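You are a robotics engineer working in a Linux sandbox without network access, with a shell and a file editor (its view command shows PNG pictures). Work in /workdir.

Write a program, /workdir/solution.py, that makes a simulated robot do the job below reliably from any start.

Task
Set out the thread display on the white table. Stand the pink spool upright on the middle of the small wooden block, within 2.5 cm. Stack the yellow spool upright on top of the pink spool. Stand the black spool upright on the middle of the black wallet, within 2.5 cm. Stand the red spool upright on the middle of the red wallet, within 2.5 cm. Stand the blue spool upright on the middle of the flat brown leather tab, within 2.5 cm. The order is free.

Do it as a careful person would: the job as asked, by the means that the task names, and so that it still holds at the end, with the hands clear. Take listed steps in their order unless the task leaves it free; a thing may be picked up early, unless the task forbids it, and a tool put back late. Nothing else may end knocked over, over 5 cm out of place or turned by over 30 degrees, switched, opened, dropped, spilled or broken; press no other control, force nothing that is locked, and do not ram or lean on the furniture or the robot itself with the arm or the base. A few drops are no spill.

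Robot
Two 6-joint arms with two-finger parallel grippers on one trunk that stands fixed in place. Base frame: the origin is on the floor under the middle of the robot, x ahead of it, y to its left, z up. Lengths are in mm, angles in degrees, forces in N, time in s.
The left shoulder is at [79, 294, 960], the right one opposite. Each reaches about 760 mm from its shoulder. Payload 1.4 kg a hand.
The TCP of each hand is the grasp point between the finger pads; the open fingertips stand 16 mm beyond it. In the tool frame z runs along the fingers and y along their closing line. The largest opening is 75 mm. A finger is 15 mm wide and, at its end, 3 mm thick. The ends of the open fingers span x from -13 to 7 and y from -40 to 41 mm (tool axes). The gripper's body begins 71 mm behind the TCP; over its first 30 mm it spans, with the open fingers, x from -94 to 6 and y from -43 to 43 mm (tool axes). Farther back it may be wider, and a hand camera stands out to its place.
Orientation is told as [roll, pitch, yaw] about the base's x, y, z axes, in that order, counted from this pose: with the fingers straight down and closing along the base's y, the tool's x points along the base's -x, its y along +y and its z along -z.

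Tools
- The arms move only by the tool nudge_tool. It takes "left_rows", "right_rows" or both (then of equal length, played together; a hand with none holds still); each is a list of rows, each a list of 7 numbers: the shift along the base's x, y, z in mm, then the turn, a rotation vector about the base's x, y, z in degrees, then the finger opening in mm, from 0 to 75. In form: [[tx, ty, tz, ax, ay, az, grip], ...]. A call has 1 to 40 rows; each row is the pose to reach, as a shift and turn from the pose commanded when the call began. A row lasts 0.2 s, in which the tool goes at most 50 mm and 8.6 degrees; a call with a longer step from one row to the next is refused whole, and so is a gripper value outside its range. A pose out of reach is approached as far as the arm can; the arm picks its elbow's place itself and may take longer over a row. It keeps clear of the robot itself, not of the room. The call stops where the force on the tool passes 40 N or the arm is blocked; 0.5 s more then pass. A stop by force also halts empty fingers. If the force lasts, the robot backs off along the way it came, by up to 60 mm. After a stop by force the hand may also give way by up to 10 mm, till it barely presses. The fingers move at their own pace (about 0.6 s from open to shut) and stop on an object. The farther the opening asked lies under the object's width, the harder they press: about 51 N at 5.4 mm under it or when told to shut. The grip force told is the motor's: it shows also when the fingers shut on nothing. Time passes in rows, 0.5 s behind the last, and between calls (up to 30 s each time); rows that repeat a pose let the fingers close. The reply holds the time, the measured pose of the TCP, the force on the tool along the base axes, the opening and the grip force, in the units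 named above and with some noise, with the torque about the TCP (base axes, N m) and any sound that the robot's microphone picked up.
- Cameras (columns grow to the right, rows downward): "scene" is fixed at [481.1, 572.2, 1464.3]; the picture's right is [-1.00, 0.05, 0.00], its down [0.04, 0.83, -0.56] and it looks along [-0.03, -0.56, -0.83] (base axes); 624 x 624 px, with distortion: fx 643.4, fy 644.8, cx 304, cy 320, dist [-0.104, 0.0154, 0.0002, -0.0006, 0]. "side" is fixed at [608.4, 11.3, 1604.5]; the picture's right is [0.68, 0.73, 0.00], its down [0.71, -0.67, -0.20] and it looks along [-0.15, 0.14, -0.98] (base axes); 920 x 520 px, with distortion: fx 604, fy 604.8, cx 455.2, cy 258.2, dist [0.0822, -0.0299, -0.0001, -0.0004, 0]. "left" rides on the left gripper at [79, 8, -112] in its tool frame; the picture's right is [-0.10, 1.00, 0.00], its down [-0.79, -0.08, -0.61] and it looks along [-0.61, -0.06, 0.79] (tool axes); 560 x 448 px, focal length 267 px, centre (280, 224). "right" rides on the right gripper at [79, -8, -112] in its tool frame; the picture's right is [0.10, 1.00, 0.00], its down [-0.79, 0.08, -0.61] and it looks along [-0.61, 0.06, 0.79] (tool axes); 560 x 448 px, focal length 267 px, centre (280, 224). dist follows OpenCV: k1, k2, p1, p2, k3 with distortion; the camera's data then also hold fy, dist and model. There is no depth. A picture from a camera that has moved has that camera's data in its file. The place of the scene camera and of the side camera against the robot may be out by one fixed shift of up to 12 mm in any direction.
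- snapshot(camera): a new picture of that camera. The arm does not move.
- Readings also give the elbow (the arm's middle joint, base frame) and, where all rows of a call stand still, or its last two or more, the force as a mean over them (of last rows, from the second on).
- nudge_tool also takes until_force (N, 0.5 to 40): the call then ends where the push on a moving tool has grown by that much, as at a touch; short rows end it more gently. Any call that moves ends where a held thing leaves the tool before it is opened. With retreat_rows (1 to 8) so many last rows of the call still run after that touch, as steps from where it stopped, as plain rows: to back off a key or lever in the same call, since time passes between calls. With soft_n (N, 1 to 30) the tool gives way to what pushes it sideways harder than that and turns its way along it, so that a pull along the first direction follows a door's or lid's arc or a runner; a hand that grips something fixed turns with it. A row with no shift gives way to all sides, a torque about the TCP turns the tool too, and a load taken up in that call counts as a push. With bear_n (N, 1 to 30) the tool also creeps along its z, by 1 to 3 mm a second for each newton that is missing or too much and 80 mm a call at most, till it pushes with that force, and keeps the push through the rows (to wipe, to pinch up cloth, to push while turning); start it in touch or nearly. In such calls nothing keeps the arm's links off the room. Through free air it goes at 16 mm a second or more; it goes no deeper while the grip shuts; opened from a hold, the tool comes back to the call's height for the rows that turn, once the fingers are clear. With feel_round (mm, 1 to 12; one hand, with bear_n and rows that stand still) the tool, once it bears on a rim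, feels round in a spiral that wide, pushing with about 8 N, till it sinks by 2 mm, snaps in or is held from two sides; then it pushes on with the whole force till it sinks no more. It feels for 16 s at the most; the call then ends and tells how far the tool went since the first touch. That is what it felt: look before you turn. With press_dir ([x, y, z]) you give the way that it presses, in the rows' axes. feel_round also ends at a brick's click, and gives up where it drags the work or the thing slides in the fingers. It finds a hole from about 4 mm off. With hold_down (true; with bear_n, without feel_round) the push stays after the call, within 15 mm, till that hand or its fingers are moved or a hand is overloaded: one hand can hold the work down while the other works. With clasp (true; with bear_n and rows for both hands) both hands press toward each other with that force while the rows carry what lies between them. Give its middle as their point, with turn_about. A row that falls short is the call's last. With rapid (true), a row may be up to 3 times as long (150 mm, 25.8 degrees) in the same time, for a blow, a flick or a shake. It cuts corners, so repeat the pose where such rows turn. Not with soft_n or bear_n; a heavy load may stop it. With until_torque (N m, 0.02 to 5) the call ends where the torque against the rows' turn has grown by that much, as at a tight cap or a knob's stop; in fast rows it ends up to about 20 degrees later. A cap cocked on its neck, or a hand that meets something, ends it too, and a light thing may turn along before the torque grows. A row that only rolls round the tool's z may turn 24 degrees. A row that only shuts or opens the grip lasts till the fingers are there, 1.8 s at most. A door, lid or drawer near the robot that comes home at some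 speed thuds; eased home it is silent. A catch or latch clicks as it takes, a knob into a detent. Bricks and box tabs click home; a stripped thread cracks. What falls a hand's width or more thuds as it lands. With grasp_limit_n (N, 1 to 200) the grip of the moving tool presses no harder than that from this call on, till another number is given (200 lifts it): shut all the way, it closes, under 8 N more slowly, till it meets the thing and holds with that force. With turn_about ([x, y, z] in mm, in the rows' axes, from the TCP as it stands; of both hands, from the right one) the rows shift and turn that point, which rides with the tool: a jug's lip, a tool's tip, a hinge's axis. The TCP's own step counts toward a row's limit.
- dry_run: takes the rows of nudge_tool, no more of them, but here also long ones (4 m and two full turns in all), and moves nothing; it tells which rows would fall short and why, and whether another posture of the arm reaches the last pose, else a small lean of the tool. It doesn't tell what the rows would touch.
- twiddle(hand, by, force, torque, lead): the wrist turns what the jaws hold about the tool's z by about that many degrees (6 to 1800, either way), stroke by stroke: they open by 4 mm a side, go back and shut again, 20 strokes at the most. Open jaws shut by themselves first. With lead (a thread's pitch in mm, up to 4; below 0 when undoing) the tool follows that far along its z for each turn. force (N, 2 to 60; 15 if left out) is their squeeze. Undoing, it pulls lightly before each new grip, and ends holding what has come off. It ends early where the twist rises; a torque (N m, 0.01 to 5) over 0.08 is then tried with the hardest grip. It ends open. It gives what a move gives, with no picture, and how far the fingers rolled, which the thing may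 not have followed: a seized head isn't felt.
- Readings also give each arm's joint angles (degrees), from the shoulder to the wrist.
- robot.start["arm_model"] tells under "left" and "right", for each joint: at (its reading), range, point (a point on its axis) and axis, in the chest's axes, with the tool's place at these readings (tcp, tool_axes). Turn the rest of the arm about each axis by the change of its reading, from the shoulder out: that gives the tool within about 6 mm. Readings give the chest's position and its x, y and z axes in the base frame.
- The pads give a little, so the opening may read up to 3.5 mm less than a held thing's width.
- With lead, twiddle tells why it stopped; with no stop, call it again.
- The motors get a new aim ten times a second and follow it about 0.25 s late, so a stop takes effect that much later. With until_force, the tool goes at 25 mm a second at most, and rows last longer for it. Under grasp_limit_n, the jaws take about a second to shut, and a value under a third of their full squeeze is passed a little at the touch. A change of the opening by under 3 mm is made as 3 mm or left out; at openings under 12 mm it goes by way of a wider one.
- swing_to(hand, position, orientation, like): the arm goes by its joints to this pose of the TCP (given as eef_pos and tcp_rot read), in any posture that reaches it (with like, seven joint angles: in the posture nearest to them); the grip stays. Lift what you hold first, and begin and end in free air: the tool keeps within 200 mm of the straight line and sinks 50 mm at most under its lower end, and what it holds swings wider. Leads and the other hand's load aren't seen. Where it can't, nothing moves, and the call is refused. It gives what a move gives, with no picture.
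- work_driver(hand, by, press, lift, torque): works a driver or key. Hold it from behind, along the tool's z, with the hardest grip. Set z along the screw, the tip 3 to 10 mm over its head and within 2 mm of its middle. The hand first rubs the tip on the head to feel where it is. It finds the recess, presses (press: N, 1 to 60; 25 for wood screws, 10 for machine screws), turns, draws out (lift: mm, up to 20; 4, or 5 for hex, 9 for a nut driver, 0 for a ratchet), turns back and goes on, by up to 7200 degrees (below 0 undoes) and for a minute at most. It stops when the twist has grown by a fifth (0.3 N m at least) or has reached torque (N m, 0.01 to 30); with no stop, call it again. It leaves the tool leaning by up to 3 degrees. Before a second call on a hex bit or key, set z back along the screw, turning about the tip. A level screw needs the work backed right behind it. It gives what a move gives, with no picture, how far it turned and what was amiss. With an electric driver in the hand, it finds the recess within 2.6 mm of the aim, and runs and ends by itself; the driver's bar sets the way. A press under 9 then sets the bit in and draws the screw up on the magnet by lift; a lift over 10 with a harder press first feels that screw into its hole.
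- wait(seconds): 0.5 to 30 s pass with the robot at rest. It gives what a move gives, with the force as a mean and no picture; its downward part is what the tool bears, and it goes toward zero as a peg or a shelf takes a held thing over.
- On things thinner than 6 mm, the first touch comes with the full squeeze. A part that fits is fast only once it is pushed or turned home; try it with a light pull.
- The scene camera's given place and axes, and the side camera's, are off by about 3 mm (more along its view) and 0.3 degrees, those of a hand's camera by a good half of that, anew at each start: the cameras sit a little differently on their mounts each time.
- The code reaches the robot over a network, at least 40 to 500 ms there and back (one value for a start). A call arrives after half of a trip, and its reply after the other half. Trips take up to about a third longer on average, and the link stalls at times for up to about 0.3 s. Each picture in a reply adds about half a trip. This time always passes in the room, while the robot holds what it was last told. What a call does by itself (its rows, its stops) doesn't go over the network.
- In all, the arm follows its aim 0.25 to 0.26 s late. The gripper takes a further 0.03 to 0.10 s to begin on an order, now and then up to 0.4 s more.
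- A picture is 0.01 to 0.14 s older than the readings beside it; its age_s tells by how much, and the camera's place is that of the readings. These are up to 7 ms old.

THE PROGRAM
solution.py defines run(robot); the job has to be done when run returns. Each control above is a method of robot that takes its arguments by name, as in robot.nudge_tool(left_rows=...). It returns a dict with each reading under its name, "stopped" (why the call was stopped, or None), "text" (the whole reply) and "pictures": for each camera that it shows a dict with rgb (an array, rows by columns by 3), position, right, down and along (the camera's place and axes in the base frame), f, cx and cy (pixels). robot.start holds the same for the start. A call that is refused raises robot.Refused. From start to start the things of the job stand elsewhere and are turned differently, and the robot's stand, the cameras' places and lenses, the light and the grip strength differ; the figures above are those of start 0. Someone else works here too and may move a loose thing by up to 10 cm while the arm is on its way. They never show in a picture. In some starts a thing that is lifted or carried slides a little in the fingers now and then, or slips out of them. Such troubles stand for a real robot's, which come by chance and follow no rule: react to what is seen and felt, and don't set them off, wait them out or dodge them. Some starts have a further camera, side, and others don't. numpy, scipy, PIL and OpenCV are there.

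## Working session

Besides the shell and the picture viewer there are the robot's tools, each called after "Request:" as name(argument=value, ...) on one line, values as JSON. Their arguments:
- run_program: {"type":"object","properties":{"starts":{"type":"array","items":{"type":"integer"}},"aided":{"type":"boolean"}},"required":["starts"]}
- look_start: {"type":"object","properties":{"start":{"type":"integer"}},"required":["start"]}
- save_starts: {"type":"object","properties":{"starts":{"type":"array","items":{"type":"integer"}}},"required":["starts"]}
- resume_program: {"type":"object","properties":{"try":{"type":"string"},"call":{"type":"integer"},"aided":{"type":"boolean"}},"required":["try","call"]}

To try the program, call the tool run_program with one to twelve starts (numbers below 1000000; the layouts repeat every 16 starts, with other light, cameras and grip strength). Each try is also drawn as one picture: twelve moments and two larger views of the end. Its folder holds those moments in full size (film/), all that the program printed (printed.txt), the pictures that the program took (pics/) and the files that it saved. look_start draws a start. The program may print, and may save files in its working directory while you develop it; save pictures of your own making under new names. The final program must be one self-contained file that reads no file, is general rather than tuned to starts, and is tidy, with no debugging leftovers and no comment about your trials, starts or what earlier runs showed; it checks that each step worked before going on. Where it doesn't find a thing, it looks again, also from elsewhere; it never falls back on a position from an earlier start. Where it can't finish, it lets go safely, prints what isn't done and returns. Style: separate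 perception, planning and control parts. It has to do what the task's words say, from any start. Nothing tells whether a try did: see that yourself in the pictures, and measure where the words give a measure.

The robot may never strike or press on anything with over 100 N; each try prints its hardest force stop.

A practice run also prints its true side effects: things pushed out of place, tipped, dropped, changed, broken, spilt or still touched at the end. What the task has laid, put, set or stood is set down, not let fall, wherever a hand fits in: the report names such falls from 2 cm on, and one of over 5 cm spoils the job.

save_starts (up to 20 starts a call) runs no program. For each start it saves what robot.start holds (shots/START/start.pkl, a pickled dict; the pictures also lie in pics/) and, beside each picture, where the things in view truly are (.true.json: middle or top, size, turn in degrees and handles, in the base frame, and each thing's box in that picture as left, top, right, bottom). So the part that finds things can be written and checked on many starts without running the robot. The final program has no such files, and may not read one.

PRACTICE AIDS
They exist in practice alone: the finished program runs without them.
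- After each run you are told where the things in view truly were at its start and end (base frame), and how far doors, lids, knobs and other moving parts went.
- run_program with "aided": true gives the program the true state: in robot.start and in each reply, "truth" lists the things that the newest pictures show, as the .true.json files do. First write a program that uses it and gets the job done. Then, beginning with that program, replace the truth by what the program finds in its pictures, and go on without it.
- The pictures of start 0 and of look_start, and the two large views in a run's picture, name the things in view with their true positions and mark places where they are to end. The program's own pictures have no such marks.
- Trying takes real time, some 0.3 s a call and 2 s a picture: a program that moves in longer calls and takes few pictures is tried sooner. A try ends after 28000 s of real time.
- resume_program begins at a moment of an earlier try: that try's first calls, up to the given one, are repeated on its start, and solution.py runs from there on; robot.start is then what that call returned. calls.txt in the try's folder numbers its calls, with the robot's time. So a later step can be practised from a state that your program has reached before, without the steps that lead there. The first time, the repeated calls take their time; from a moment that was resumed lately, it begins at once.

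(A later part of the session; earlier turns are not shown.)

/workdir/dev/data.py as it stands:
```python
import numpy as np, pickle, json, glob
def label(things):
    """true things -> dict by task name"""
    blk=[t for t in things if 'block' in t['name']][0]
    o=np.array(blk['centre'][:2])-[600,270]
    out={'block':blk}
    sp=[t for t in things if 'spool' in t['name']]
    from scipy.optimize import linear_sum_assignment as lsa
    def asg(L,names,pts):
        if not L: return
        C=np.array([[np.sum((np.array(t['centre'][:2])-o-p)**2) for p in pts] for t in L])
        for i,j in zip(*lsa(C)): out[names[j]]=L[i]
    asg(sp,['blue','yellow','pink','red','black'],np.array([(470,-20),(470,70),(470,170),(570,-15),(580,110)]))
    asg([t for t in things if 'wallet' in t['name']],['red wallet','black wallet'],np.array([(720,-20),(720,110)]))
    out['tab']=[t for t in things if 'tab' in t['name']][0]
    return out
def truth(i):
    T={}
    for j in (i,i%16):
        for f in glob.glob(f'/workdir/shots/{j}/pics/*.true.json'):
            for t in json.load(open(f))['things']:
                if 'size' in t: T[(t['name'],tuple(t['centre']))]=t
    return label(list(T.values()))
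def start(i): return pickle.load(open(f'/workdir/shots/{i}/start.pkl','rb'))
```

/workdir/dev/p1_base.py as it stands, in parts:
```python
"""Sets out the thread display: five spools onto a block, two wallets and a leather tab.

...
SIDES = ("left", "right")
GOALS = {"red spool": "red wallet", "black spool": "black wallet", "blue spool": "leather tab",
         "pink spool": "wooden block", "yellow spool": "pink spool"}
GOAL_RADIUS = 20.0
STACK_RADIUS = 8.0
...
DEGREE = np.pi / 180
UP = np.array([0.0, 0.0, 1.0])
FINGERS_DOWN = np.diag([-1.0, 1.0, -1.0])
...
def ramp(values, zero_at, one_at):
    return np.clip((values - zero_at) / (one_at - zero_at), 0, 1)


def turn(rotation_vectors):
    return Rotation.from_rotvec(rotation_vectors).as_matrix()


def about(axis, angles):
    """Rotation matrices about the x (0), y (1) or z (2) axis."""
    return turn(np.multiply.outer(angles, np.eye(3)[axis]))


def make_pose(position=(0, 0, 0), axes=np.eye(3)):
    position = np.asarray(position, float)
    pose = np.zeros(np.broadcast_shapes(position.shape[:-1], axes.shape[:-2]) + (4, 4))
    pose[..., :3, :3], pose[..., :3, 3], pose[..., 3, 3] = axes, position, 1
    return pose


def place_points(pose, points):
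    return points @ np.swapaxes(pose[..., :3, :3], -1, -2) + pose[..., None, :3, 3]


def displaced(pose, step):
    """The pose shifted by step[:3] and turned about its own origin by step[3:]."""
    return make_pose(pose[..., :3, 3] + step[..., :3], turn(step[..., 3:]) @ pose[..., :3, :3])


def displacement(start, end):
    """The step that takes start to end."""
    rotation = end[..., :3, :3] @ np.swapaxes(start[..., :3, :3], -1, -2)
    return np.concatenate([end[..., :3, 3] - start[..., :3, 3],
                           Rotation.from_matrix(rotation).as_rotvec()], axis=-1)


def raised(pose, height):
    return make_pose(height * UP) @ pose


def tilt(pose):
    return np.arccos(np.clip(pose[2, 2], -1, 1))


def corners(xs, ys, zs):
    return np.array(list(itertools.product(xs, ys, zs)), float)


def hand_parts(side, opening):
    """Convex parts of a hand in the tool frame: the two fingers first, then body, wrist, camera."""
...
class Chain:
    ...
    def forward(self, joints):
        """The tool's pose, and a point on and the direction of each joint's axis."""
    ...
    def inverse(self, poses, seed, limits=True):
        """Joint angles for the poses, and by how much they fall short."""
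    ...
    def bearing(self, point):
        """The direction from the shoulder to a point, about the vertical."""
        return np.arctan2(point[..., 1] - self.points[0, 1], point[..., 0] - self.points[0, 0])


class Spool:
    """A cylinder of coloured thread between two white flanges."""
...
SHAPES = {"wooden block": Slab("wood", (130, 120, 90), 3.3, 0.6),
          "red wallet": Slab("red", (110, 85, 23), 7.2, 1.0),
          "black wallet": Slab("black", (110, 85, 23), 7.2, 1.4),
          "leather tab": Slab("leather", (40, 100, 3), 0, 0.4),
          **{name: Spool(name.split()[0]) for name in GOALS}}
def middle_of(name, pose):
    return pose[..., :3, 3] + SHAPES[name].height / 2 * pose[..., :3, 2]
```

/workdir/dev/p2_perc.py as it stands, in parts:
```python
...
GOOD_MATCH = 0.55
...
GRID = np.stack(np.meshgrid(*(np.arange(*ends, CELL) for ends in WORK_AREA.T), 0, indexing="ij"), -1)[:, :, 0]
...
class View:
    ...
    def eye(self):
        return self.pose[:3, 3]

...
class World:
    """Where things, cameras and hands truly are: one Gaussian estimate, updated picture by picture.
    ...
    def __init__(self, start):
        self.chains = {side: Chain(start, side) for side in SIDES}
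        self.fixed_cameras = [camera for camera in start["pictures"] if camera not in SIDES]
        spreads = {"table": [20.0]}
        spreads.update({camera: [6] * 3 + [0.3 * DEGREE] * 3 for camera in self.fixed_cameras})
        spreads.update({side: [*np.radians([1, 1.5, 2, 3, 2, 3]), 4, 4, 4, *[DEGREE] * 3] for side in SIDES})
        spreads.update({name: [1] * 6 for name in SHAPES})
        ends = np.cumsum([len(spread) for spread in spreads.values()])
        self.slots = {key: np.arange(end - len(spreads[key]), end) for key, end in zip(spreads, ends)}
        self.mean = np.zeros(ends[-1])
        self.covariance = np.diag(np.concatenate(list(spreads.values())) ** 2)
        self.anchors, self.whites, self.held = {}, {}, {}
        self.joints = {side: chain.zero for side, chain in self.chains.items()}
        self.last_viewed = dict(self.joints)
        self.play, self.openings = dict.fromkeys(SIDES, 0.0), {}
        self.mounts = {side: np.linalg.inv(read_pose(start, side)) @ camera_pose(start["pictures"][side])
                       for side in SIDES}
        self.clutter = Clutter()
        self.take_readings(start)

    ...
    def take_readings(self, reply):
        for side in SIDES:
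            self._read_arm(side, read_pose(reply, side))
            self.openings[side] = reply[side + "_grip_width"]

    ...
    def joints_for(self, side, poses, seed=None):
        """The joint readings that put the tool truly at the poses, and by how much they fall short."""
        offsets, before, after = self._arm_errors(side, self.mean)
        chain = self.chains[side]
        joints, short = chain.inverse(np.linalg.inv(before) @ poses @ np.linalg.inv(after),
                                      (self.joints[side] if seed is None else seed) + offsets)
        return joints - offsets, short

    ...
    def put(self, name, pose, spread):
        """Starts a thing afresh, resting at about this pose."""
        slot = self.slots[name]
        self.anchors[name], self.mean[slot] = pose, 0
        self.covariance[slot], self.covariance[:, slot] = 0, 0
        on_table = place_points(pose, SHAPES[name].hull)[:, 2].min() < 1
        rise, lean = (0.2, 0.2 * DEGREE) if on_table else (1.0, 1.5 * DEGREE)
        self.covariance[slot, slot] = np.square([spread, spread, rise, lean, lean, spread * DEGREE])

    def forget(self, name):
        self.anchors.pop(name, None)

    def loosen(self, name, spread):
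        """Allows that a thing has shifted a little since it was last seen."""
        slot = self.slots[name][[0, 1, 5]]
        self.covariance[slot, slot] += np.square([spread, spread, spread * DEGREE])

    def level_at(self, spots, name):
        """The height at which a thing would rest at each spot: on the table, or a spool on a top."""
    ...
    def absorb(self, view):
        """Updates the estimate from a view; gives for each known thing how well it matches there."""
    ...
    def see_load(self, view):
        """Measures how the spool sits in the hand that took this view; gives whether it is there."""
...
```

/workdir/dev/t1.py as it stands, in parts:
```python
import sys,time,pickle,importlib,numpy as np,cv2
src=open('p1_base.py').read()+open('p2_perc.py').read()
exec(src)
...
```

```bash
cd /workdir/dev; cat > p3_plan.py <<'EOF'


# ==================================================================================================
# Planning
# ==================================================================================================

OPEN, HOLDING = 60.0, 30.0
POOR_PLAN, NO_PLAN = 6.0, 60.0

# The tool is to be at pose(name) @ turn @ inverse(in_hand).
Pick = namedtuple("Pick", "cost name side turn in_hand")
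# The spool is to be at pose(base) @ on_base; the table is the base None.
Place = namedtuple("Place", "cost base on_base")


def tool_axes(pitch, yaw):
    return about(2, yaw) @ about(1, -pitch) @ FINGERS_DOWN


def lattice(box, spacing):
    """Points spread over the surface of a body given by its eight corners."""
    points = box.reshape(2, 2, 2, 3)
    for axis in range(3):
        first, last = np.take(points, [0], axis), np.take(points, [-1], axis)
        count = int(np.linalg.norm(last - first, axis=-1).max() / spacing) + 2
        shares = np.linspace(0, 1, count).reshape([-1 if k == axis else 1 for k in range(4)])
        points = first + shares * (last - first)
    surface = np.ones(points.shape[:3], bool)
    surface[1:-1, 1:-1, 1:-1] = False
    return points[surface]


def glide(start, end, pace):
    """Poses along a straight line, easing in and out, at most pace mm or a fifth of it in degrees apart."""
    step = displacement(start, end)
    length = max(np.linalg.norm(step[:3]), 5 * np.linalg.norm(step[3:]) / DEGREE)
    count = int(1.5 * length / pace) + 1
    shares = np.arange(1, count + 1) / count
    return displaced(start, np.outer(shares ** 2 * (3 - 2 * shares), step))


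def pressure(values, free_at, full_at):
    """A cost that grows from 0 to 1 between the two values."""
    return ramp(values, free_at, full_at) ** 2


class Planner:
    """Chooses moves, grasps and routes for the world as it is believed to be."""

    PITCHES = np.radians([14, 22, 30, 38, 45, 50, 54, 57, 60, 63])
    YAWS = np.radians(np.arange(-60, 61, 8))

    def __init__(self, world):
        self.world = world

    # ---- what is left to do

    def is_done(self, name):
        world, goal = self.world, GOALS[name]
        if name not in world.anchors or goal not in world.anchors or (goal in GOALS and not self.is_done(goal)):
            return False
        offset = world.pose(name)[:3, 3] - top_of(goal, world.pose(goal))
        return (tilt(world.pose(name)) < 8 * DEGREE and abs(offset[2]) < 6
                and np.linalg.norm(offset[:2]) < (STACK_RADIUS if goal in GOALS else GOAL_RADIUS))

    def undone(self):
        return [name for name in GOALS if not self.is_done(name)]

    def _bears_another(self, name):
        top = top_of(name, self.world.pose(name))
        return any(other != name and np.linalg.norm(pose[:3, 3] - top) < 20
                   for other, pose in self.world.poses().items() if other in GOALS)

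    def destination(self, name):
        """The thing that the spool can go onto now, or None if it has to wait on the table."""
        goal = GOALS[name]
        return goal if goal in self.world.anchors and (goal not in GOALS or self.is_done(goal)) else None

    def next_pick(self):
        """The first easy move to a goal, else the best one, else a move that makes room for them."""
        free = [name for name in self.undone() if name in self.world.anchors and not self._bears_another(name)]
        picks = []
        for name in free:
            if self.destination(name):
                picks.append(self.pick(name, self.destination(name)))
                if picks[-1].cost < POOR_PLAN:
                    return picks[-1]
        if not any(pick.cost < NO_PLAN for pick in picks):
            picks = [self.pick(name, None) for name in free if self.destination(name)
                     or self.world.pose(name)[2, 3] > SHAPES[name].height / 2 or tilt(self.world.pose(name)) > 0.5]
        return min((pick for pick in picks if pick.cost < NO_PLAN), default=None)

    # ---- grasps and places

    def pick(self, name, base):
        """The best way to take a spool so that it can then be stood on the base."""
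        pose, best = self.world.pose(name), Pick(np.inf, name, None, None, None)
        for side in SIDES:
            yaws = self.world.chains[side].bearing(pose[:3, 3]) + self.YAWS
            turns = np.linalg.inv(make_pose(axes=pose[:3, :3])) @ make_pose(axes=about(2, yaws))
            for pitch in self.PITCHES:
                height = np.interp(pitch / DEGREE, [45, 63], [36, 45])
                in_hand = np.linalg.inv(make_pose([-1.5, 0, height], tool_axes(pitch, 0)))
                costs = (self._cost(side, pose @ turns @ np.linalg.inv(in_hand), name)
                         + pressure(np.abs(self.YAWS), 0, 60 * DEGREE) + pressure(abs(pitch - 0.6), 0, 0.6))
                if costs.min() < min(best.cost, NO_PLAN):
                    cost = costs.min() + self.place(side, name, in_hand, base).cost
                    if cost < best.cost:
                        best = Pick(cost, name, side, turns[costs.argmin()], in_hand)
        return best

    def place(self, side, name, in_hand, base):
        """The best way to stand a spool, held like that, on the base."""
        chain = self.world.chains[side]
        spots, costs = self._spots_on(base, chain) if base else self._free_spots(name)
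        pointing = in_hand[2, :3]
        heading = np.arctan2(pointing[1], pointing[0])
        leans = np.radians([0, 5] if base and base not in GOALS else [0])
        yaws = chain.bearing(spots)[:, None, None] + self.YAWS[:, None]
        axes = about(2, yaws.ravel()).reshape(*yaws.shape, 3, 3) @ about(1, -leans) @ about(2, -heading)
        poses = make_pose(spots[:, None, None] + np.outer(Spool.radius * np.sin(leans), UP), axes).reshape(-1, 4, 4)
        costs = (costs[:, None, None] + pressure(np.abs(self.YAWS), 0, 60 * DEGREE)[:, None] + 30 * leans).ravel()
        costs = costs + self._cost(side, poses @ np.linalg.inv(in_hand), name, base)
        frame = self.world.pose(base) if base else np.eye(4)
        return Place(costs.min(), base, np.linalg.inv(frame) @ poses[costs.argmin()])

    def _spots_on(self, base, chain):
        """The middle of the base's top, and spots a little nearer to the arm, with their costs."""
        top = top_of(base, self.world.pose(base))
        short = np.array([0.0] if base in GOALS or SHAPES[base].size.min() < 10 else [0, 5, 10, 15])
        return top - np.outer(short, about(2, chain.bearing(top))[:, 0]), (short / 6) ** 2

    def _free_spots(self, name):
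        """Spots on the table with the most room round them, with their costs."""
        spots = GRID[::6, ::6].reshape(-1, 3)
        spots = spots[spots[:, 0] > self.world.clutter.front_edge + 45]
        room = np.minimum(self._room(spots + UP, [name]), self.world.clutter.distance(spots))
        middle = np.mean([pose[:2, 3] for pose in self.world.poses().values()], axis=0)
        costs = (30 * pressure(room, 60, 20) + pressure(spots[:, 0], 500, 700)
                 + np.linalg.norm(spots[:, :2] - middle, axis=1) / 150)
        best = np.argsort(costs)[:8]
        return spots[best], costs[best]

    # ---- reach and room

    def _hand_points(self, side, opening):
        return np.vstack([lattice(part, 17) for part in hand_parts(side, opening)])

    def _room(self, points, but):
        """The distance of points from the known things, up to 60 mm."""
        room = np.full(points.shape[:-1], 60.0)
        for name, pose in self.world.poses().items():
            if name not in but:
                reach = np.linalg.norm(np.ptp(SHAPES[name].hull, axis=0)) / 2 + 60
                near = (np.abs(points - middle_of(name, pose)) < reach).all(-1)
                distance = SHAPES[name].distance(place_points(np.linalg.inv(pose), points[near]))
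                room[near] = np.minimum(room[near], distance)
        return room

    def _room_to_other_hand(self, side, points):
        other = SIDES[side == "left"]
        centres = place_points(self.world.tool(other), np.array([[0, 0, -50], [20, 0, -130], [-70, 0, -170]]))
        return np.min([np.linalg.norm(points - centre, axis=-1) for centre in centres], axis=0) - 85

    def _cost(self, side, tools, name, base=None):
        """How hard each tool pose is to reach, and how near the open hand comes to things there."""
        world, chain = self.world, self.world.chains[side]
        joints, short = world.joints_for(side, tools)
        costs, reached = np.full(len(tools), np.inf), short < 0.5
        joints = joints[reached]
        hand = place_points(tools[reached], self._hand_points(side, OPEN))
        links = world.links(side, joints)
        forearm = links[:, 2:] + np.linspace(0, 1, 8)[:, None] * (links[:, 1:2] - links[:, 2:])
        room = np.minimum(self._room(hand, [name]).min(-1), self._room(forearm, [name]).min(-1) - 35)
        slack = np.minimum(joints - chain.low, chain.high - joints).min(-1)
        costs[reached] = (4 * pressure(joints[:, 2], 45 * DEGREE, 20 * DEGREE) + 3 * pressure(slack, 8 * DEGREE, 0)
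                          + 8 * pressure(room, 24, 4) + NO_PLAN * ramp(room, 5, 0)
                          + 4 * pressure(hand[..., 2].min(-1), 22, 4) + NO_PLAN * ramp(hand[..., 2].min(-1), 4, 0)
                          + 8 * pressure(world.clutter.distance(hand).min(-1), 20, 0)
                          + 20 * pressure(self._room_to_other_hand(side, hand[:, ::5]).min(-1), 40, -20))
        return costs

    # ---- routes

    def lookout(self, side, variant=0):
        """A pose out of the way from which the hand's camera sees the table; variants see it otherwise."""
        way = 1 if side == "left" else -1
        x, y, z, pitch, yaw = [(320, 240, 250, 22, -30), (400, 150, 300, 14, -5), (400, 330, 300, 20, -55)][variant % 3]
        return make_pose([x, way * y, z], tool_axes(pitch * DEGREE, way * yaw * DEGREE))

    def route(self, side, end):
        """Waypoints to the end: straight up, across just high enough to clear everything, and down."""
        world = self.world
        start, points = world.tool(side), self._hand_points(side, world.openings[side])
        if side in world.held:
            name, in_hand = world.held[side]
            points = np.vstack([points, place_points(in_hand, SHAPES[name].hull)])
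        for level in np.arange(60, 340, 10):
            ends = [raised(pose, max(0, level - pose[2, 3])) for pose in (start, end)]
            swept = place_points(np.concatenate([ends[0][None], glide(*ends, 15)]), points)
            if (swept[..., 2].min() > Spool.height + 12 and self._room(swept, []).min() > 22
                    and world.clutter.distance(swept).min() > 10):
                break
        return [*ends, end]
EOF
cat > p4_ctrl.py <<'EOF'


# ==================================================================================================
# Control
# ==================================================================================================

class Setback(Exception):
    """A step did not go as planned: the job backs off, looks afresh and goes on from there."""


class Hand:
    """Moves one hand to true poses, making up for the friction in its joints."""

    FRICTION = 0.85 * np.radians([0.28, 0.55, 0.33, 0.42, 0.38, 0.3])
    MOST_ROWS = 39

    def __init__(self, robot, world, side):
        self.robot, self.world, self.side = robot, world, side
        self.command, self.lead, self.opening = world.joints[side], np.zeros(6), 75.0

    def move(self, waypoints, pace):
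        """Goes through the waypoints on straight lines, at up to pace mm a row."""
        path = [self.world.tool(self.side)]
        for waypoint in waypoints:
            if np.abs(displacement(path[-1], waypoint) * [1, 1, 1, 200, 200, 200]).max() > 0.05:
                path.extend(glide(path[-1], waypoint, pace))
        joints = [self.world.joints[self.side]]
        for pose in path[1:]:
            joints.append(self.world.joints_for(self.side, pose, joints[-1])[0])
        for first in range(1, len(joints), self.MOST_ROWS):
            self._play(joints[first:first + self.MOST_ROWS])

    def settle(self, pose, within):
        """Corrects till the readings put the tool at the pose."""
        for _ in range(4):
            if self.miss(pose) < within:
                break
            self.move([pose], 15)

    def miss(self, pose):
        """How far the tool is off the pose, counting a degree as a millimetre."""
        step = displacement(self.world.tool(self.side), pose)
        return max(np.linalg.norm(step[:3]), np.linalg.norm(step[3:]) / DEGREE)

    def grip(self, opening):
        self.opening = opening
        self._send(np.zeros((2, 6)))

    def is_holding(self):
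        return abs(self.world.openings[self.side] - (2 * Spool.radius - 2)) < 5

    def _play(self, path):
        previous = self.world.joints[self.side]
        offset, commands = self.command - previous - self.lead, [self.command]
        for joints in [*path, path[-1]]:
            self.lead = np.clip(self.lead + 6 * (joints - previous), -self.FRICTION, self.FRICTION)
            commands.append(joints + offset + self.lead)
            previous = joints
        poses = self.world.chains[self.side].forward(np.array(commands))[0]
        self.command = commands[-1]
        self._send(displacement(poses[0], poses[1:]))

    def _send(self, steps):
        rows = [[*step[:3].tolist(), *np.degrees(step[3:]).tolist(), self.opening] for step in steps]
        try:
            reply = self.robot.nudge_tool(**{self.side + "_rows": rows})
            trouble = reply["stopped"]
        except self.robot.Refused as refusal:
            reply, trouble = self.robot.wait(seconds=0.5), refusal
        self.world.take_readings(reply)
        if trouble:
            self.command, self.lead = self.world.joints[self.side], np.zeros(6)
            raise Setback(f"the {self.side} hand was stopped: {trouble}")


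class Job:
    """Moves the spools one by one, looking before and after each step."""

    MOST_MOVES = 24
    FAST, CAREFUL, SLOW = 36, 26, 10

    def __init__(self, robot):
        self.robot, self.world = robot, World(robot.start)
        self.planner = Planner(self.world)
        self.hands = {side: Hand(robot, self.world, side) for side in SIDES}

    def run(self):
        self.world.survey(self._views(self.robot.start["pictures"]))
        for _ in range(self.MOST_MOVES):
            try:
                if not self.world.held:
                    self.take_stock()
                    pick = self.planner.next_pick()
                    if pick is None:
                        break
                    self.take(pick)
                self.deliver(*self.world.held)
            except Setback as setback:
                print(f"Setback: {setback}.")
                self.back_off()
        self.report()

    # ---- looking

    def _views(self, pictures):
        return [self.world.view(camera, pictures[camera])
                for camera in [*self.world.fixed_cameras, *SIDES] if camera in pictures]

    def _shoot(self, cameras):
        return self._views({camera: self.robot.snapshot(camera=camera)["pictures"][camera] for camera in cameras})

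    def survey(self):
        views = self._shoot([*self.world.fixed_cameras, *SIDES])
        for view in views:
            if view.camera in self.world.held:
                self.world.see_load(view)
        self.world.survey(views)

    def take_stock(self):
        """Finds all things from the lookouts; goes to other lookouts while any is missing."""
        for variant in range(4):
            for side in SIDES:
                self.go(side, self.planner.lookout(side, variant), self.FAST)
            self.survey()
            if variant == 0 and len(self.world.anchors) == len(SHAPES):
                break

    def look(self, side, watched):
        """Takes a close look with the hand's camera; the watched thing has to be where it is expected."""
        view, = self._shoot([side])
        if side in self.world.held and not self.world.see_load(view):
            raise Setback(f"the {self.world.held[side][0]} does not show in the hand")
        if watched:
            self.world.loosen(watched, 3)
        matches = self.world.absorb(view)
        if watched and matches[watched].score < GOOD_MATCH and matches[watched].seen > 0.15:
            raise Setback(f"the {watched} is not where it was")

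    # ---- moving

    def go(self, side, pose, pace):
        if self.hands[side].miss(pose) > 20:
            self.hands[side].move(self.planner.route(side, pose), pace)

    def home_in(self, side, watched, aim, within):
        """Moves to aim(), which follows from the estimate, and looks, till the hand is seen to be there."""
        hand = self.hands[side]
        for _ in range(4):
            hand.move([aim()], self.SLOW)
            hand.settle(aim(), 0.7 * within)
            self.look(side, watched)
            if hand.miss(aim()) < within:
                return
        if hand.miss(aim()) > 3 * within:
            raise Setback(f"the {side} hand does not get to its aim")

    def take(self, pick):
        world, hand, name = self.world, self.hands[pick.side], pick.name
        print(f"Taking the {name} with the {pick.side} hand.")

        def aim(height):
            return lambda: raised(world.pose(name) @ pick.turn @ np.linalg.inv(pick.in_hand), height)

        hand.opening = OPEN
        self.go(pick.side, aim(75)(), self.FAST)
        self.look(pick.side, name)
        self.home_in(pick.side, name, aim(48), 4)
        self.home_in(pick.side, name, aim(0), 2)
        in_hand = np.linalg.inv(world.tool(pick.side)) @ world.pose(name)
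        hand.grip(2 * Spool.radius + 8)
        hand.grip(2 * Spool.radius - 12)
        if not hand.is_holding():
            raise Setback(f"the fingers did not close on the {name}")
        in_hand[1, 3] = 0
        world.held[pick.side] = name, in_hand
        world.forget(name)
        hand.move([raised(world.tool(pick.side), 12)], self.SLOW)
        self.look(pick.side, None)

    def deliver(self, side):
        """Stands the held spool on its goal or, where that cannot be reached, on a free spot."""
        world, hand = self.world, self.hands[side]
        name = world.held[side][0]
        place = self.planner.place(side, name, world.held[side][1], self.planner.destination(name))
        if place.cost >= NO_PLAN:
            place = self.planner.place(side, name, world.held[side][1], None)
        print(f"Standing the {name} on the {place.base or 'table'}.")

        def target():
            return (world.pose(place.base) if place.base else np.eye(4)) @ place.on_base

        def aim(height):
            return lambda: raised(target() @ np.linalg.inv(world.held[side][1]), height)

        within = 1.5 if place.base in GOALS else 3
        self.go(side, aim(35)(), self.CAREFUL)
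        self.look(side, place.base)
        self.home_in(side, place.base, aim(8), within)
        hand.move([aim(-1.5)()], 4)
        self.look(side, place.base)
        self.let_go(side)
        self.rise(side)
        self.look(side, name)

    def let_go(self, side):
        world = self.world
        name, in_hand = world.held.pop(side)
        foot = (world.tool(side) @ in_hand)[:3, 3]
        world.put(name, make_pose([*foot[:2], world.level_at(foot[None], name)[0]]), 3)
        self.hands[side].grip(2 * Spool.radius + 6)
        self.hands[side].grip(OPEN)

    def rise(self, side):
        self.hands[side].move([raised(self.world.tool(side), 55)], 1.5 * self.SLOW)

    def back_off(self):
        """Keeps hold of a spool that is still in the hand and looks round; frees an empty hand."""
        for side, hand in self.hands.items():
            if side in self.world.held and not hand.is_holding():
                del self.world.held[side]
            if side not in self.world.held and hand.opening < OPEN:
                hand.grip(OPEN)
        for side in self.world.held:
            self.hands[side].move([raised(self.world.tool(side), 25)], self.SLOW)
            self.survey()

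    def report(self):
        for name in self.planner.undone():
            print(f"Not done: the {name} does not stand on the {GOALS[name]}.")
        if not self.planner.undone():
            print("All five spools stand in their places.")


def run(robot):
    Job(robot).run()
EOF
cat >> p1_base.py <<'EOF'
EOF
python3 - <<'EOF'
b=open('p1_base.py').read()
b=b.rstrip('\n')+'''


def top_of(name, pose):
    return pose[..., :3, 3] + SHAPES[name].height * pose[..., :3, 2]


'''
open('p1_base.py','w').write(b)
s=open('p2_perc.py').read()
s=s.replace('''        on_table = place_points(pose, SHAPES[name].hull)[:, 2].min() < 1
        rise, lean = (0.2, 0.2 * DEGREE) if on_table else (1.0, 1.5 * DEGREE)
''','''        on_table = place_points(pose, SHAPES[name].hull)[:, 2].min() < 1
        rise, lean = (0.2, 0.2 * DEGREE) if on_table else (0.7, 0.5 * DEGREE)
''')
open('p2_perc.py','w').write(s)
EOF
cat > dbg_tail.py <<'EOF'


# ---- development recorder
import pickle as _pk, time as _tm, traceback as _tb
np.set_printoptions(suppress=True, precision=1, linewidth=200)
class _Rec:
    def __init__(s, robot):
        s.r, s.start, s.Refused, s.log = robot, robot.start, robot.Refused, [('start', {}, robot.start)]
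    def __getattr__(s, k):
        f = getattr(s.r, k)
        def g(**a):
            try: r = f(**a)
            except s.Refused as e:
                s.log.append((k, a, e)); raise
            s.log.append((k, a, r)); return r
        return g
def _trace(job):
    w = job.world; absorb = w.absorb; see = w.see_load; log = job.robot.log
    def a(view):
        m = absorb(view)
        if view.camera in SIDES: print('   [%d] %s tcp %s' % (len(log) - 1, view.camera, w.tool(view.camera)[:3, 3]), ' '.join('%s:%d/%d' % (k[:3] + k.split()[1][0], 99 * x.score, 99 * x.seen) for k, x in m.items() if x.seen > 0.05))
        return m
    def s(view):
        before = w.held[view.camera][1]; ok = see(view); d = displacement(before, w.held[view.camera][1])
        print('      load', ok, d[:3], np.degrees(d[3:]), 'width', w.openings[view.camera]); return ok
    w.absorb, w.see_load = a, s
    for n in ('next_pick', 'place'):
        pass
    take = job.take
    def t(p):
        tool = w.pose(p.name) @ p.turn @ np.linalg.inv(p.in_hand); z = tool[:3, 2]
        print('PICK cost %.1f pitch %.0f yaw %.0f' % (p.cost, np.degrees(np.arccos(-z[2])), np.degrees(np.arctan2(z[1], z[0]))), 'table', w.mean[0].round(1), {k[:3] + k.split()[1][0]: v[:3, 3].round().tolist() for k, v in w.poses().items()})
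        return take(p)
    job.take = t
    home = job.home_in
    def h(side, watched, aim, within):
        n = len(log); home(side, watched, aim, within); d = displacement(w.tool(side), aim())
        print('      homed', len(log) - n, 'calls, miss', d[:3], np.degrees(d[3:]), 'elbow %.0f' % np.degrees(w.joints[side][2]))
    job.home_in = h
def run(robot):
    rec = _Rec(robot); t = _tm.process_time()
    try:
        job = Job(rec); _trace(job); job.run()
        print('END', {k[:3] + k.split()[1][0]: v[:3, 3].round().tolist() for k, v in job.world.poses().items()})
    except Exception:
        print(_tb.format_exc())
    print('cpu', _tm.process_time() - t, 'calls', len(rec.log))
    if not getattr(robot, 'replay', 0): _pk.dump(rec.log, open('log.pkl', 'wb'))
EOF
cat > build.sh <<'EOF'
#!/bin/bash
cd /workdir/dev
cat p1_base.py p2_perc.py p3_plan.py p4_ctrl.py > /workdir/dev/clean.py
if [ "$1" = dbg ]; then cat clean.py dbg_tail.py > /workdir/solution.py; else cp clean.py /workdir/solution.py; fi
python3 -m py_compile /workdir/solution.py
EOF
chmod +x build.sh; ./build.sh dbg
cat > t6.py <<'EOF'
# planner test on true layouts
import sys,time,pickle,numpy as np
exec(open('clean.py').read())
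import data
NAME={'block':'wooden block','tab':'leather tab',**{c:c+' spool' for c in ['blue','yellow','pink','red','black']}}
np.set_printoptions(suppress=True,precision=1,linewidth=200)
ang=lambda T:'p%.0f y%.0f'%(np.degrees(np.arccos(-T[2,2])),np.degrees(np.arctan2(T[1,2],T[0,2])))
for i in map(int,sys.argv[1:]):
    st=data.start(i);w=World(st);views=[w.view(c,p) for c,p in sorted(st['pictures'].items(),key=lambda x:x[0] in SIDES)]
    w.survey(views);P=Planner(w)
    for s in SIDES: w.joints[s]=w.joints_for(s,P.lookout(s))[0]
    t=time.time();out=[]
    for k in range(7):
        p=P.next_pick()
        if p is None: break
        tool=w.pose(p.name)@p.turn@np.linalg.inv(p.in_hand);w.forget(p.name)
        q=P.place(p.side,p.name,p.in_hand,P.destination(p.name))
        sp=(w.pose(q.base) if q.base else np.eye(4))@q.on_base;t2=sp@np.linalg.inv(p.in_hand)
        out.append('%s %s %.1f/%.1f %s>%s e%.0f s%.0f'%(p.name[:4],p.side[0],p.cost-q.cost,q.cost,ang(tool),ang(t2),np.degrees(w.joints_for(p.side,t2)[0][2]),np.linalg.norm(q.on_base[:2,3])))
        w.put(p.name,make_pose(sp[:3,3]),1)
    print(i,'%.0fs'%(time.time()-t),' | '.join(out),P.undone())
EOF
python3 t6.py $(seq 0 7) > /tmp/a.txt & python3 t6.py $(seq 8 15) > /tmp/b.txt; wait; cat /tmp/a.txt /tmp/b.txt
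```

```text
0 4s red  r 0.7/3.8 p57 y9>p62 y18 e36 s5 | blac l 1.2/0.2 p60 y0>p60 y-4 e40 s0 | blue r 0.2/0.1 p50 y38>p50 y4 e117 s0 | pink l 0.2/0.0 p50 y-21>p50 y-8 e101 s0 | yell l 0.1/0.0 p38 y-34>p38 y-8 e83 s0 []
1 3s red  r 0.4/0.0 p54 y18>p54 y13 e49 s0 | blac l 0.2/0.0 p50 y-20>p50 y-5 e61 s0 | blue l 0.2/0.0 p38 y-62>p38 y-45 e91 s0 | pink l 0.2/0.0 p50 y-20>p50 y-7 e118 s0 | yell l 0.0/0.0 p38 y-38>p38 y-7 e102 s0 []
2 4s red  r 0.3/0.0 p50 y12>p50 y16 e54 s0 | blac l 0.6/0.0 p57 y-7>p57 y-9 e45 s0 | blue l 0.2/0.0 p50 y-50>p50 y-54 e85 s0 | pink l 0.2/0.0 p50 y-30>p50 y-14 e119 s0 | yell l 0.1/0.0 p38 y-42>p38 y-14 e104 s0 []
3 4s red  r 0.2/0.0 p50 y23>p50 y9 e56 s0 | blac l 0.3/0.0 p50 y-7>p50 y-9 e48 s0 | blue l 0.2/0.0 p50 y-57>p50 y-53 e86 s0 | pink l 0.2/0.0 p50 y-31>p50 y-13 e117 s0 | yell l 0.1/0.0 p38 y-41>p38 y-13 e102 s0 []
4 3s red  r 0.2/0.0 p50 y22>p50 y16 e60 s0 | blac r 1.4/0.9 p60 y71>p60 y34 e33 s0 | blue r 0.2/0.0 p50 y29>p50 y8 e136 s0 | pink l 0.6/0.0 p50 y-65>p50 y-14 e116 s0 | yell l 0.0/0.0 p38 y-41>p38 y-14 e100 s0 []
5 4s red  r 0.2/0.0 p50 y23>p50 y19 e65 s0 | blac l 0.3/0.0 p50 y-31>p50 y-9 e50 s0 | blue r 0.2/0.0 p50 y36>p50 y17 e136 s0 | pink l 0.2/0.0 p50 y-33>p50 y-13 e116 s0 | yell l 0.1/0.0 p38 y-41>p38 y-13 e100 s0 []
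6 5s red  r 0.2/0.0 p50 y22>p50 y16 e59 s0 | blac l 0.7/0.2 p57 y1>p57 y2 e47 s0 | blue r 0.2/0.0 p50 y36>p50 y9 e137 s0 | pink l 0.2/0.0 p50 y-32>p50 y-14 e117 s0 | yell l 0.0/0.0 p38 y-44>p38 y-14 e100 s0 []
7 4s red  r 0.2/0.0 p50 y17>p50 y17 e57 s0 | blac l 1.2/0.0 p50 y-7>p50 y-9 e53 s0 | blue r 0.2/0.0 p50 y31>p50 y10 e136 s0 | pink l 0.4/0.0 p50 y-55>p50 y-12 e117 s0 | yell l 0.0/0.0 p38 y-39>p38 y-12 e101 s0 []
8 4s red  r 0.2/0.0 p50 y26>p50 y12 e69 s0 | blac r 0.8/0.3 p57 y66>p57 y30 e38 s0 | blue l 0.3/0.2 p50 y-71>p50 y-58 e68 s0 | pink l 0.2/0.0 p50 y-38>p50 y-20 e114 s0 | yell l 0.0/0.0 p38 y-49>p38 y-20 e97 s0 []
9 5s red  r 0.2/0.0 p50 y27>p50 y13 e61 s0 | blac l 0.6/0.1 p54 y-4>p54 y-4 e44 s0 | blue r 0.3/0.0 p54 y22>p54 y4 e141 s0 | pink l 0.2/0.0 p50 y-37>p50 y-18 e116 s0 | yell l 0.1/0.0 p38 y-46>p38 y-18 e100 s0 []
10 4s red  r 0.2/0.0 p50 y17>p50 y13 e65 s0 | blac l 0.7/0.2 p57 y-3>p57 y-4 e41 s0 | blue l 0.2/0.0 p50 y-52>p50 y-57 e70 s0 | pink l 0.2/0.0 p50 y-34>p50 y-18 e115 s0 | yell l 0.1/0.0 p38 y-34>p38 y-18 e99 s0 []
11 3s red  r 0.3/0.0 p50 y19>p50 y17 e57 s0 | blac l 0.4/0.1 p50 y1>p50 y-9 e65 s0 | blue r 0.2/0.0 p50 y31>p50 y9 e136 s0 | pink l 0.2/0.0 p50 y-30>p50 y-13 e116 s0 | yell l 0.1/0.0 p38 y-41>p38 y-13 e100 s0 []
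12 3s red  r 0.2/0.0 p50 y26>p50 y13 e64 s0 | blac r 0.4/0.0 p57 y28>p57 y24 e47 s0 | blue r 0.2/0.0 p50 y20>p50 y12 e146 s0 | pink l 0.2/0.0 p50 y-35>p50 y-19 e115 s0 | yell l 0.0/0.0 p38 y-45>p38 y-19 e99 s0 []
13 5s red  r 0.3/0.0 p54 y15>p54 y19 e45 s0 | blac l 1.2/3.4 p60 y-9>p65 y-12 e35 s0 | blue r 0.4/0.0 p50 y54>p50 y9 e129 s0 | pink l 0.2/0.0 p50 y-31>p50 y-17 e99 s0 | yell l 0.0/0.0 p38 y-43>p38 y-17 e80 s0 []
14 4s red  r 0.2/0.0 p50 y25>p50 y9 e52 s0 | blac l 0.3/0.0 p50 y-18>p50 y-9 e54 s0 | blue l 0.2/0.0 p50 y-51>p50 y-57 e91 s0 | pink l 0.2/0.0 p50 y-31>p50 y-13 e119 s0 | yell l 0.0/0.0 p38 y-42>p38 y-13 e104 s0 []
15 6s red  r 0.3/0.0 p50 y27>p50 y17 e51 s0 | blue l 0.2/0.0 p50 y-57>p50 y-54 e86 s0 | pink l 0.2/0.0 p50 y-26>p50 y-13 e118 s0 | yell l 0.1/0.0 p38 y-41>p38 y-13 e102 s0 | blac l 5.9/0.4 p57 y36>p57 y-5 e39 s0 []
```

```bash
cd /workdir/dev; sed -i 's/\[45, 63\], \[36, 45\]/[40, 63], [38, 45]/' p3_plan.py; ./build.sh dbg
```

```text
(no output)
```

Request:
run_program(starts=[1], aided=true)

```text
start 1: the program ran to its end; ended at 233 s after 183 calls; force stops 0; side effects: none; picture: runs/005_start1/film.png
truly, at the start (base frame, mm): thread spool middle [420.0, 194.0, 678.0], turned -50.0 degrees; wooden riser block middle [550.0, 270.0, 695.0], turned -142.0 degrees; thread spool middle [420.0, 60.0, 678.0], turned 180.0 degrees; thread spool middle [519.0, 90.0, 678.0], turned -122.0 degrees; leather wallet middle [670.0, 110.0, 662.0], turned 180.0 degrees; thread spool middle [534.0, -28.0, 678.0], turned -8.0 degrees; leather wallet middle [670.0, -20.0, 662.0], turned 180.0 degrees; thread spool middle [420.0, -20.0, 678.0], turned 180.0 degrees; leather cuff tab middle [407.0, -102.0, 651.0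], turned 45.0 degrees; trainer middle [592.0, 515.0, 1023.0], turned -52.0 degrees; loafer middle [455.0, -310.0, 692.0], turned -48.0 degrees
truly, at the end (base frame, mm): thread spool middle [566.0, 268.0, 768.0], turned -30.0 degrees; wooden riser block middle [550.0, 270.0, 695.0], turned -142.0 degrees; thread spool middle [570.0, 268.0, 824.0], turned -151.0 degrees; thread spool middle [675.0, 106.0, 701.0], turned -108.0 degrees; leather wallet middle [670.0, 110.0, 662.0], turned 180.0 degrees; thread spool middle [679.0, -21.0, 701.0], turned -15.0 degrees; leather wallet middle [670.0, -20.0, 662.0], turned 180.0 degrees; thread spool middle [405.0, -101.0, 681.0], turned -172.0 degrees; leather cuff tab middle [407.0, -102.0, 651.0], turned 45.0 degrees; loafer middle [455.0, -310.0, 692.0], turned -48.0 degrees; slipper middle [615.0, -210.0, 690.0], turned -40.0 degrees; trainer middle [592.0, 515.0, 1023.0], turned -52.0 degrees
-0.0], 'yels': [419.0, 61.0, 0.0], 'reds': [680.0, -19.0, 24.0], 'blas': [676.0, 108.0, 24.0], 'blus': [404.0, -101.0, 4.0], 'pins': [566.0, 272.0, 92.0]}
Taking the yellow spool with the left hand.
   [143] left tcp [414.5  62.  112. ] woob:80/7 redw:90/62 blaw:94/89 leat:87/66 yels:94/99 blas:93/63 blus:92/99
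   [146] left tcp [419.3  63.   85.1] redw:86/42 blaw:94/90 leat:85/68 yels:95/99 blas:93/74 blus:93/99
      homed 3 calls, miss [-0.2 -0.5  0.9] [ 0.1  0.1 -0. ] elbow 122
   [149] left tcp [420.   62.   37.8] redw:84/21 blaw:91/93 leat:81/70 yels:93/99 blas:87/88 blus:93/99
   [152] left tcp [417.3  63.4  36.5] redw:84/20 blaw:93/93 leat:82/70 yels:92/99 blas:85/89 blus:93/97
   [154] left tcp [418.8  63.6  37.1] redw:82/23 blaw:92/92 leat:82/70 yels:94/99 blas:86/89 blus:94/98
      homed 8 calls, miss [ 0.5 -1.6  1. ] [-0.5 -0.3 -0. ] elbow 120
      load True [ 0.8 -0.1 -0.2] [-0.1  1.   0.1] width 27.6
   [158] left tcp [418.4  64.3  47.5] redw:83/43 blaw:93/92 leat:83/69 blas:90/83 blus:93/99
Standing the yellow spool on the pink spool.
      load True [ 1.4  0.1 -2.7] [-0.2 -1.   0.1] width 27.6
   [160] left tcp [565.3 271.4 222.9] woob:92/21 redw:94/84 blaw:93/86 reds:80/30 blas:68/7 pins:96/86
      load True [-0.   0.1 -0.7] [-0.  -1.1  0. ] width 27.6
   [166] left tcp [563.7 272.2 191.2] woob:88/45 redw:93/84 blaw:91/84 reds:83/39 blas:83/16 pins:96/99
      load True [ 0.   0.  -0.5] [ 0.  -0.7 -0. ] width 27.6
   [172] left tcp [566.3 271.2 190.5] woob:87/44 redw:94/84 blaw:93/84 reds:84/38 blas:84/16 pins:97/99
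      homed 12 calls, miss [ 0.3 -0.5  0.5] [-0.2  0.6  0.1] elbow 94
      load True [ 0.1  0.  -0.3] [ 0.1 -0.3 -0. ] width 27.6
   [174] left tcp [568.7 270.3 183.7] woob:86/46 redw:93/82 blaw:93/83 reds:84/41 blas:78/20 pins:96/99
   [178] left tcp [566.5 269.8 232.2] woob:92/21 redw:93/87 blaw:94/85 reds:85/19 pins:95/87 yels:94/99
   [183] left tcp [322.8 240.6 253.4] woob:87/90 redw:90/85 blaw:92/64 leat:73/58 reds:80/15 blas:75/10 blus:87/99 pins:96/99 yels:94/75
   [183] right tcp [ 322.6 -243.7  254.4] woob:84/71 redw:95/84 blaw:95/48 leat:89/74 reds:76/23 blas:84/23 blus:88/99
All five spools stand in their places.
END {'woob': [550.0, 273.0, -0.0], 'redw': [670.0, -20.0, -0.0], 'blaw': [671.0, 111.0, -0.0], 'leat': [406.0, -102.0, -0.0], 'reds': [680.0, -20.0, 24.0], 'blas': [676.0, 108.0, 24.0], 'blus': [404.0, -101.0, 4.0], 'pins': [566.0, 271.0, 92.0], 'yels': [569.0, 271.0, 148.0]}
cpu 54.235579954 calls 184
```

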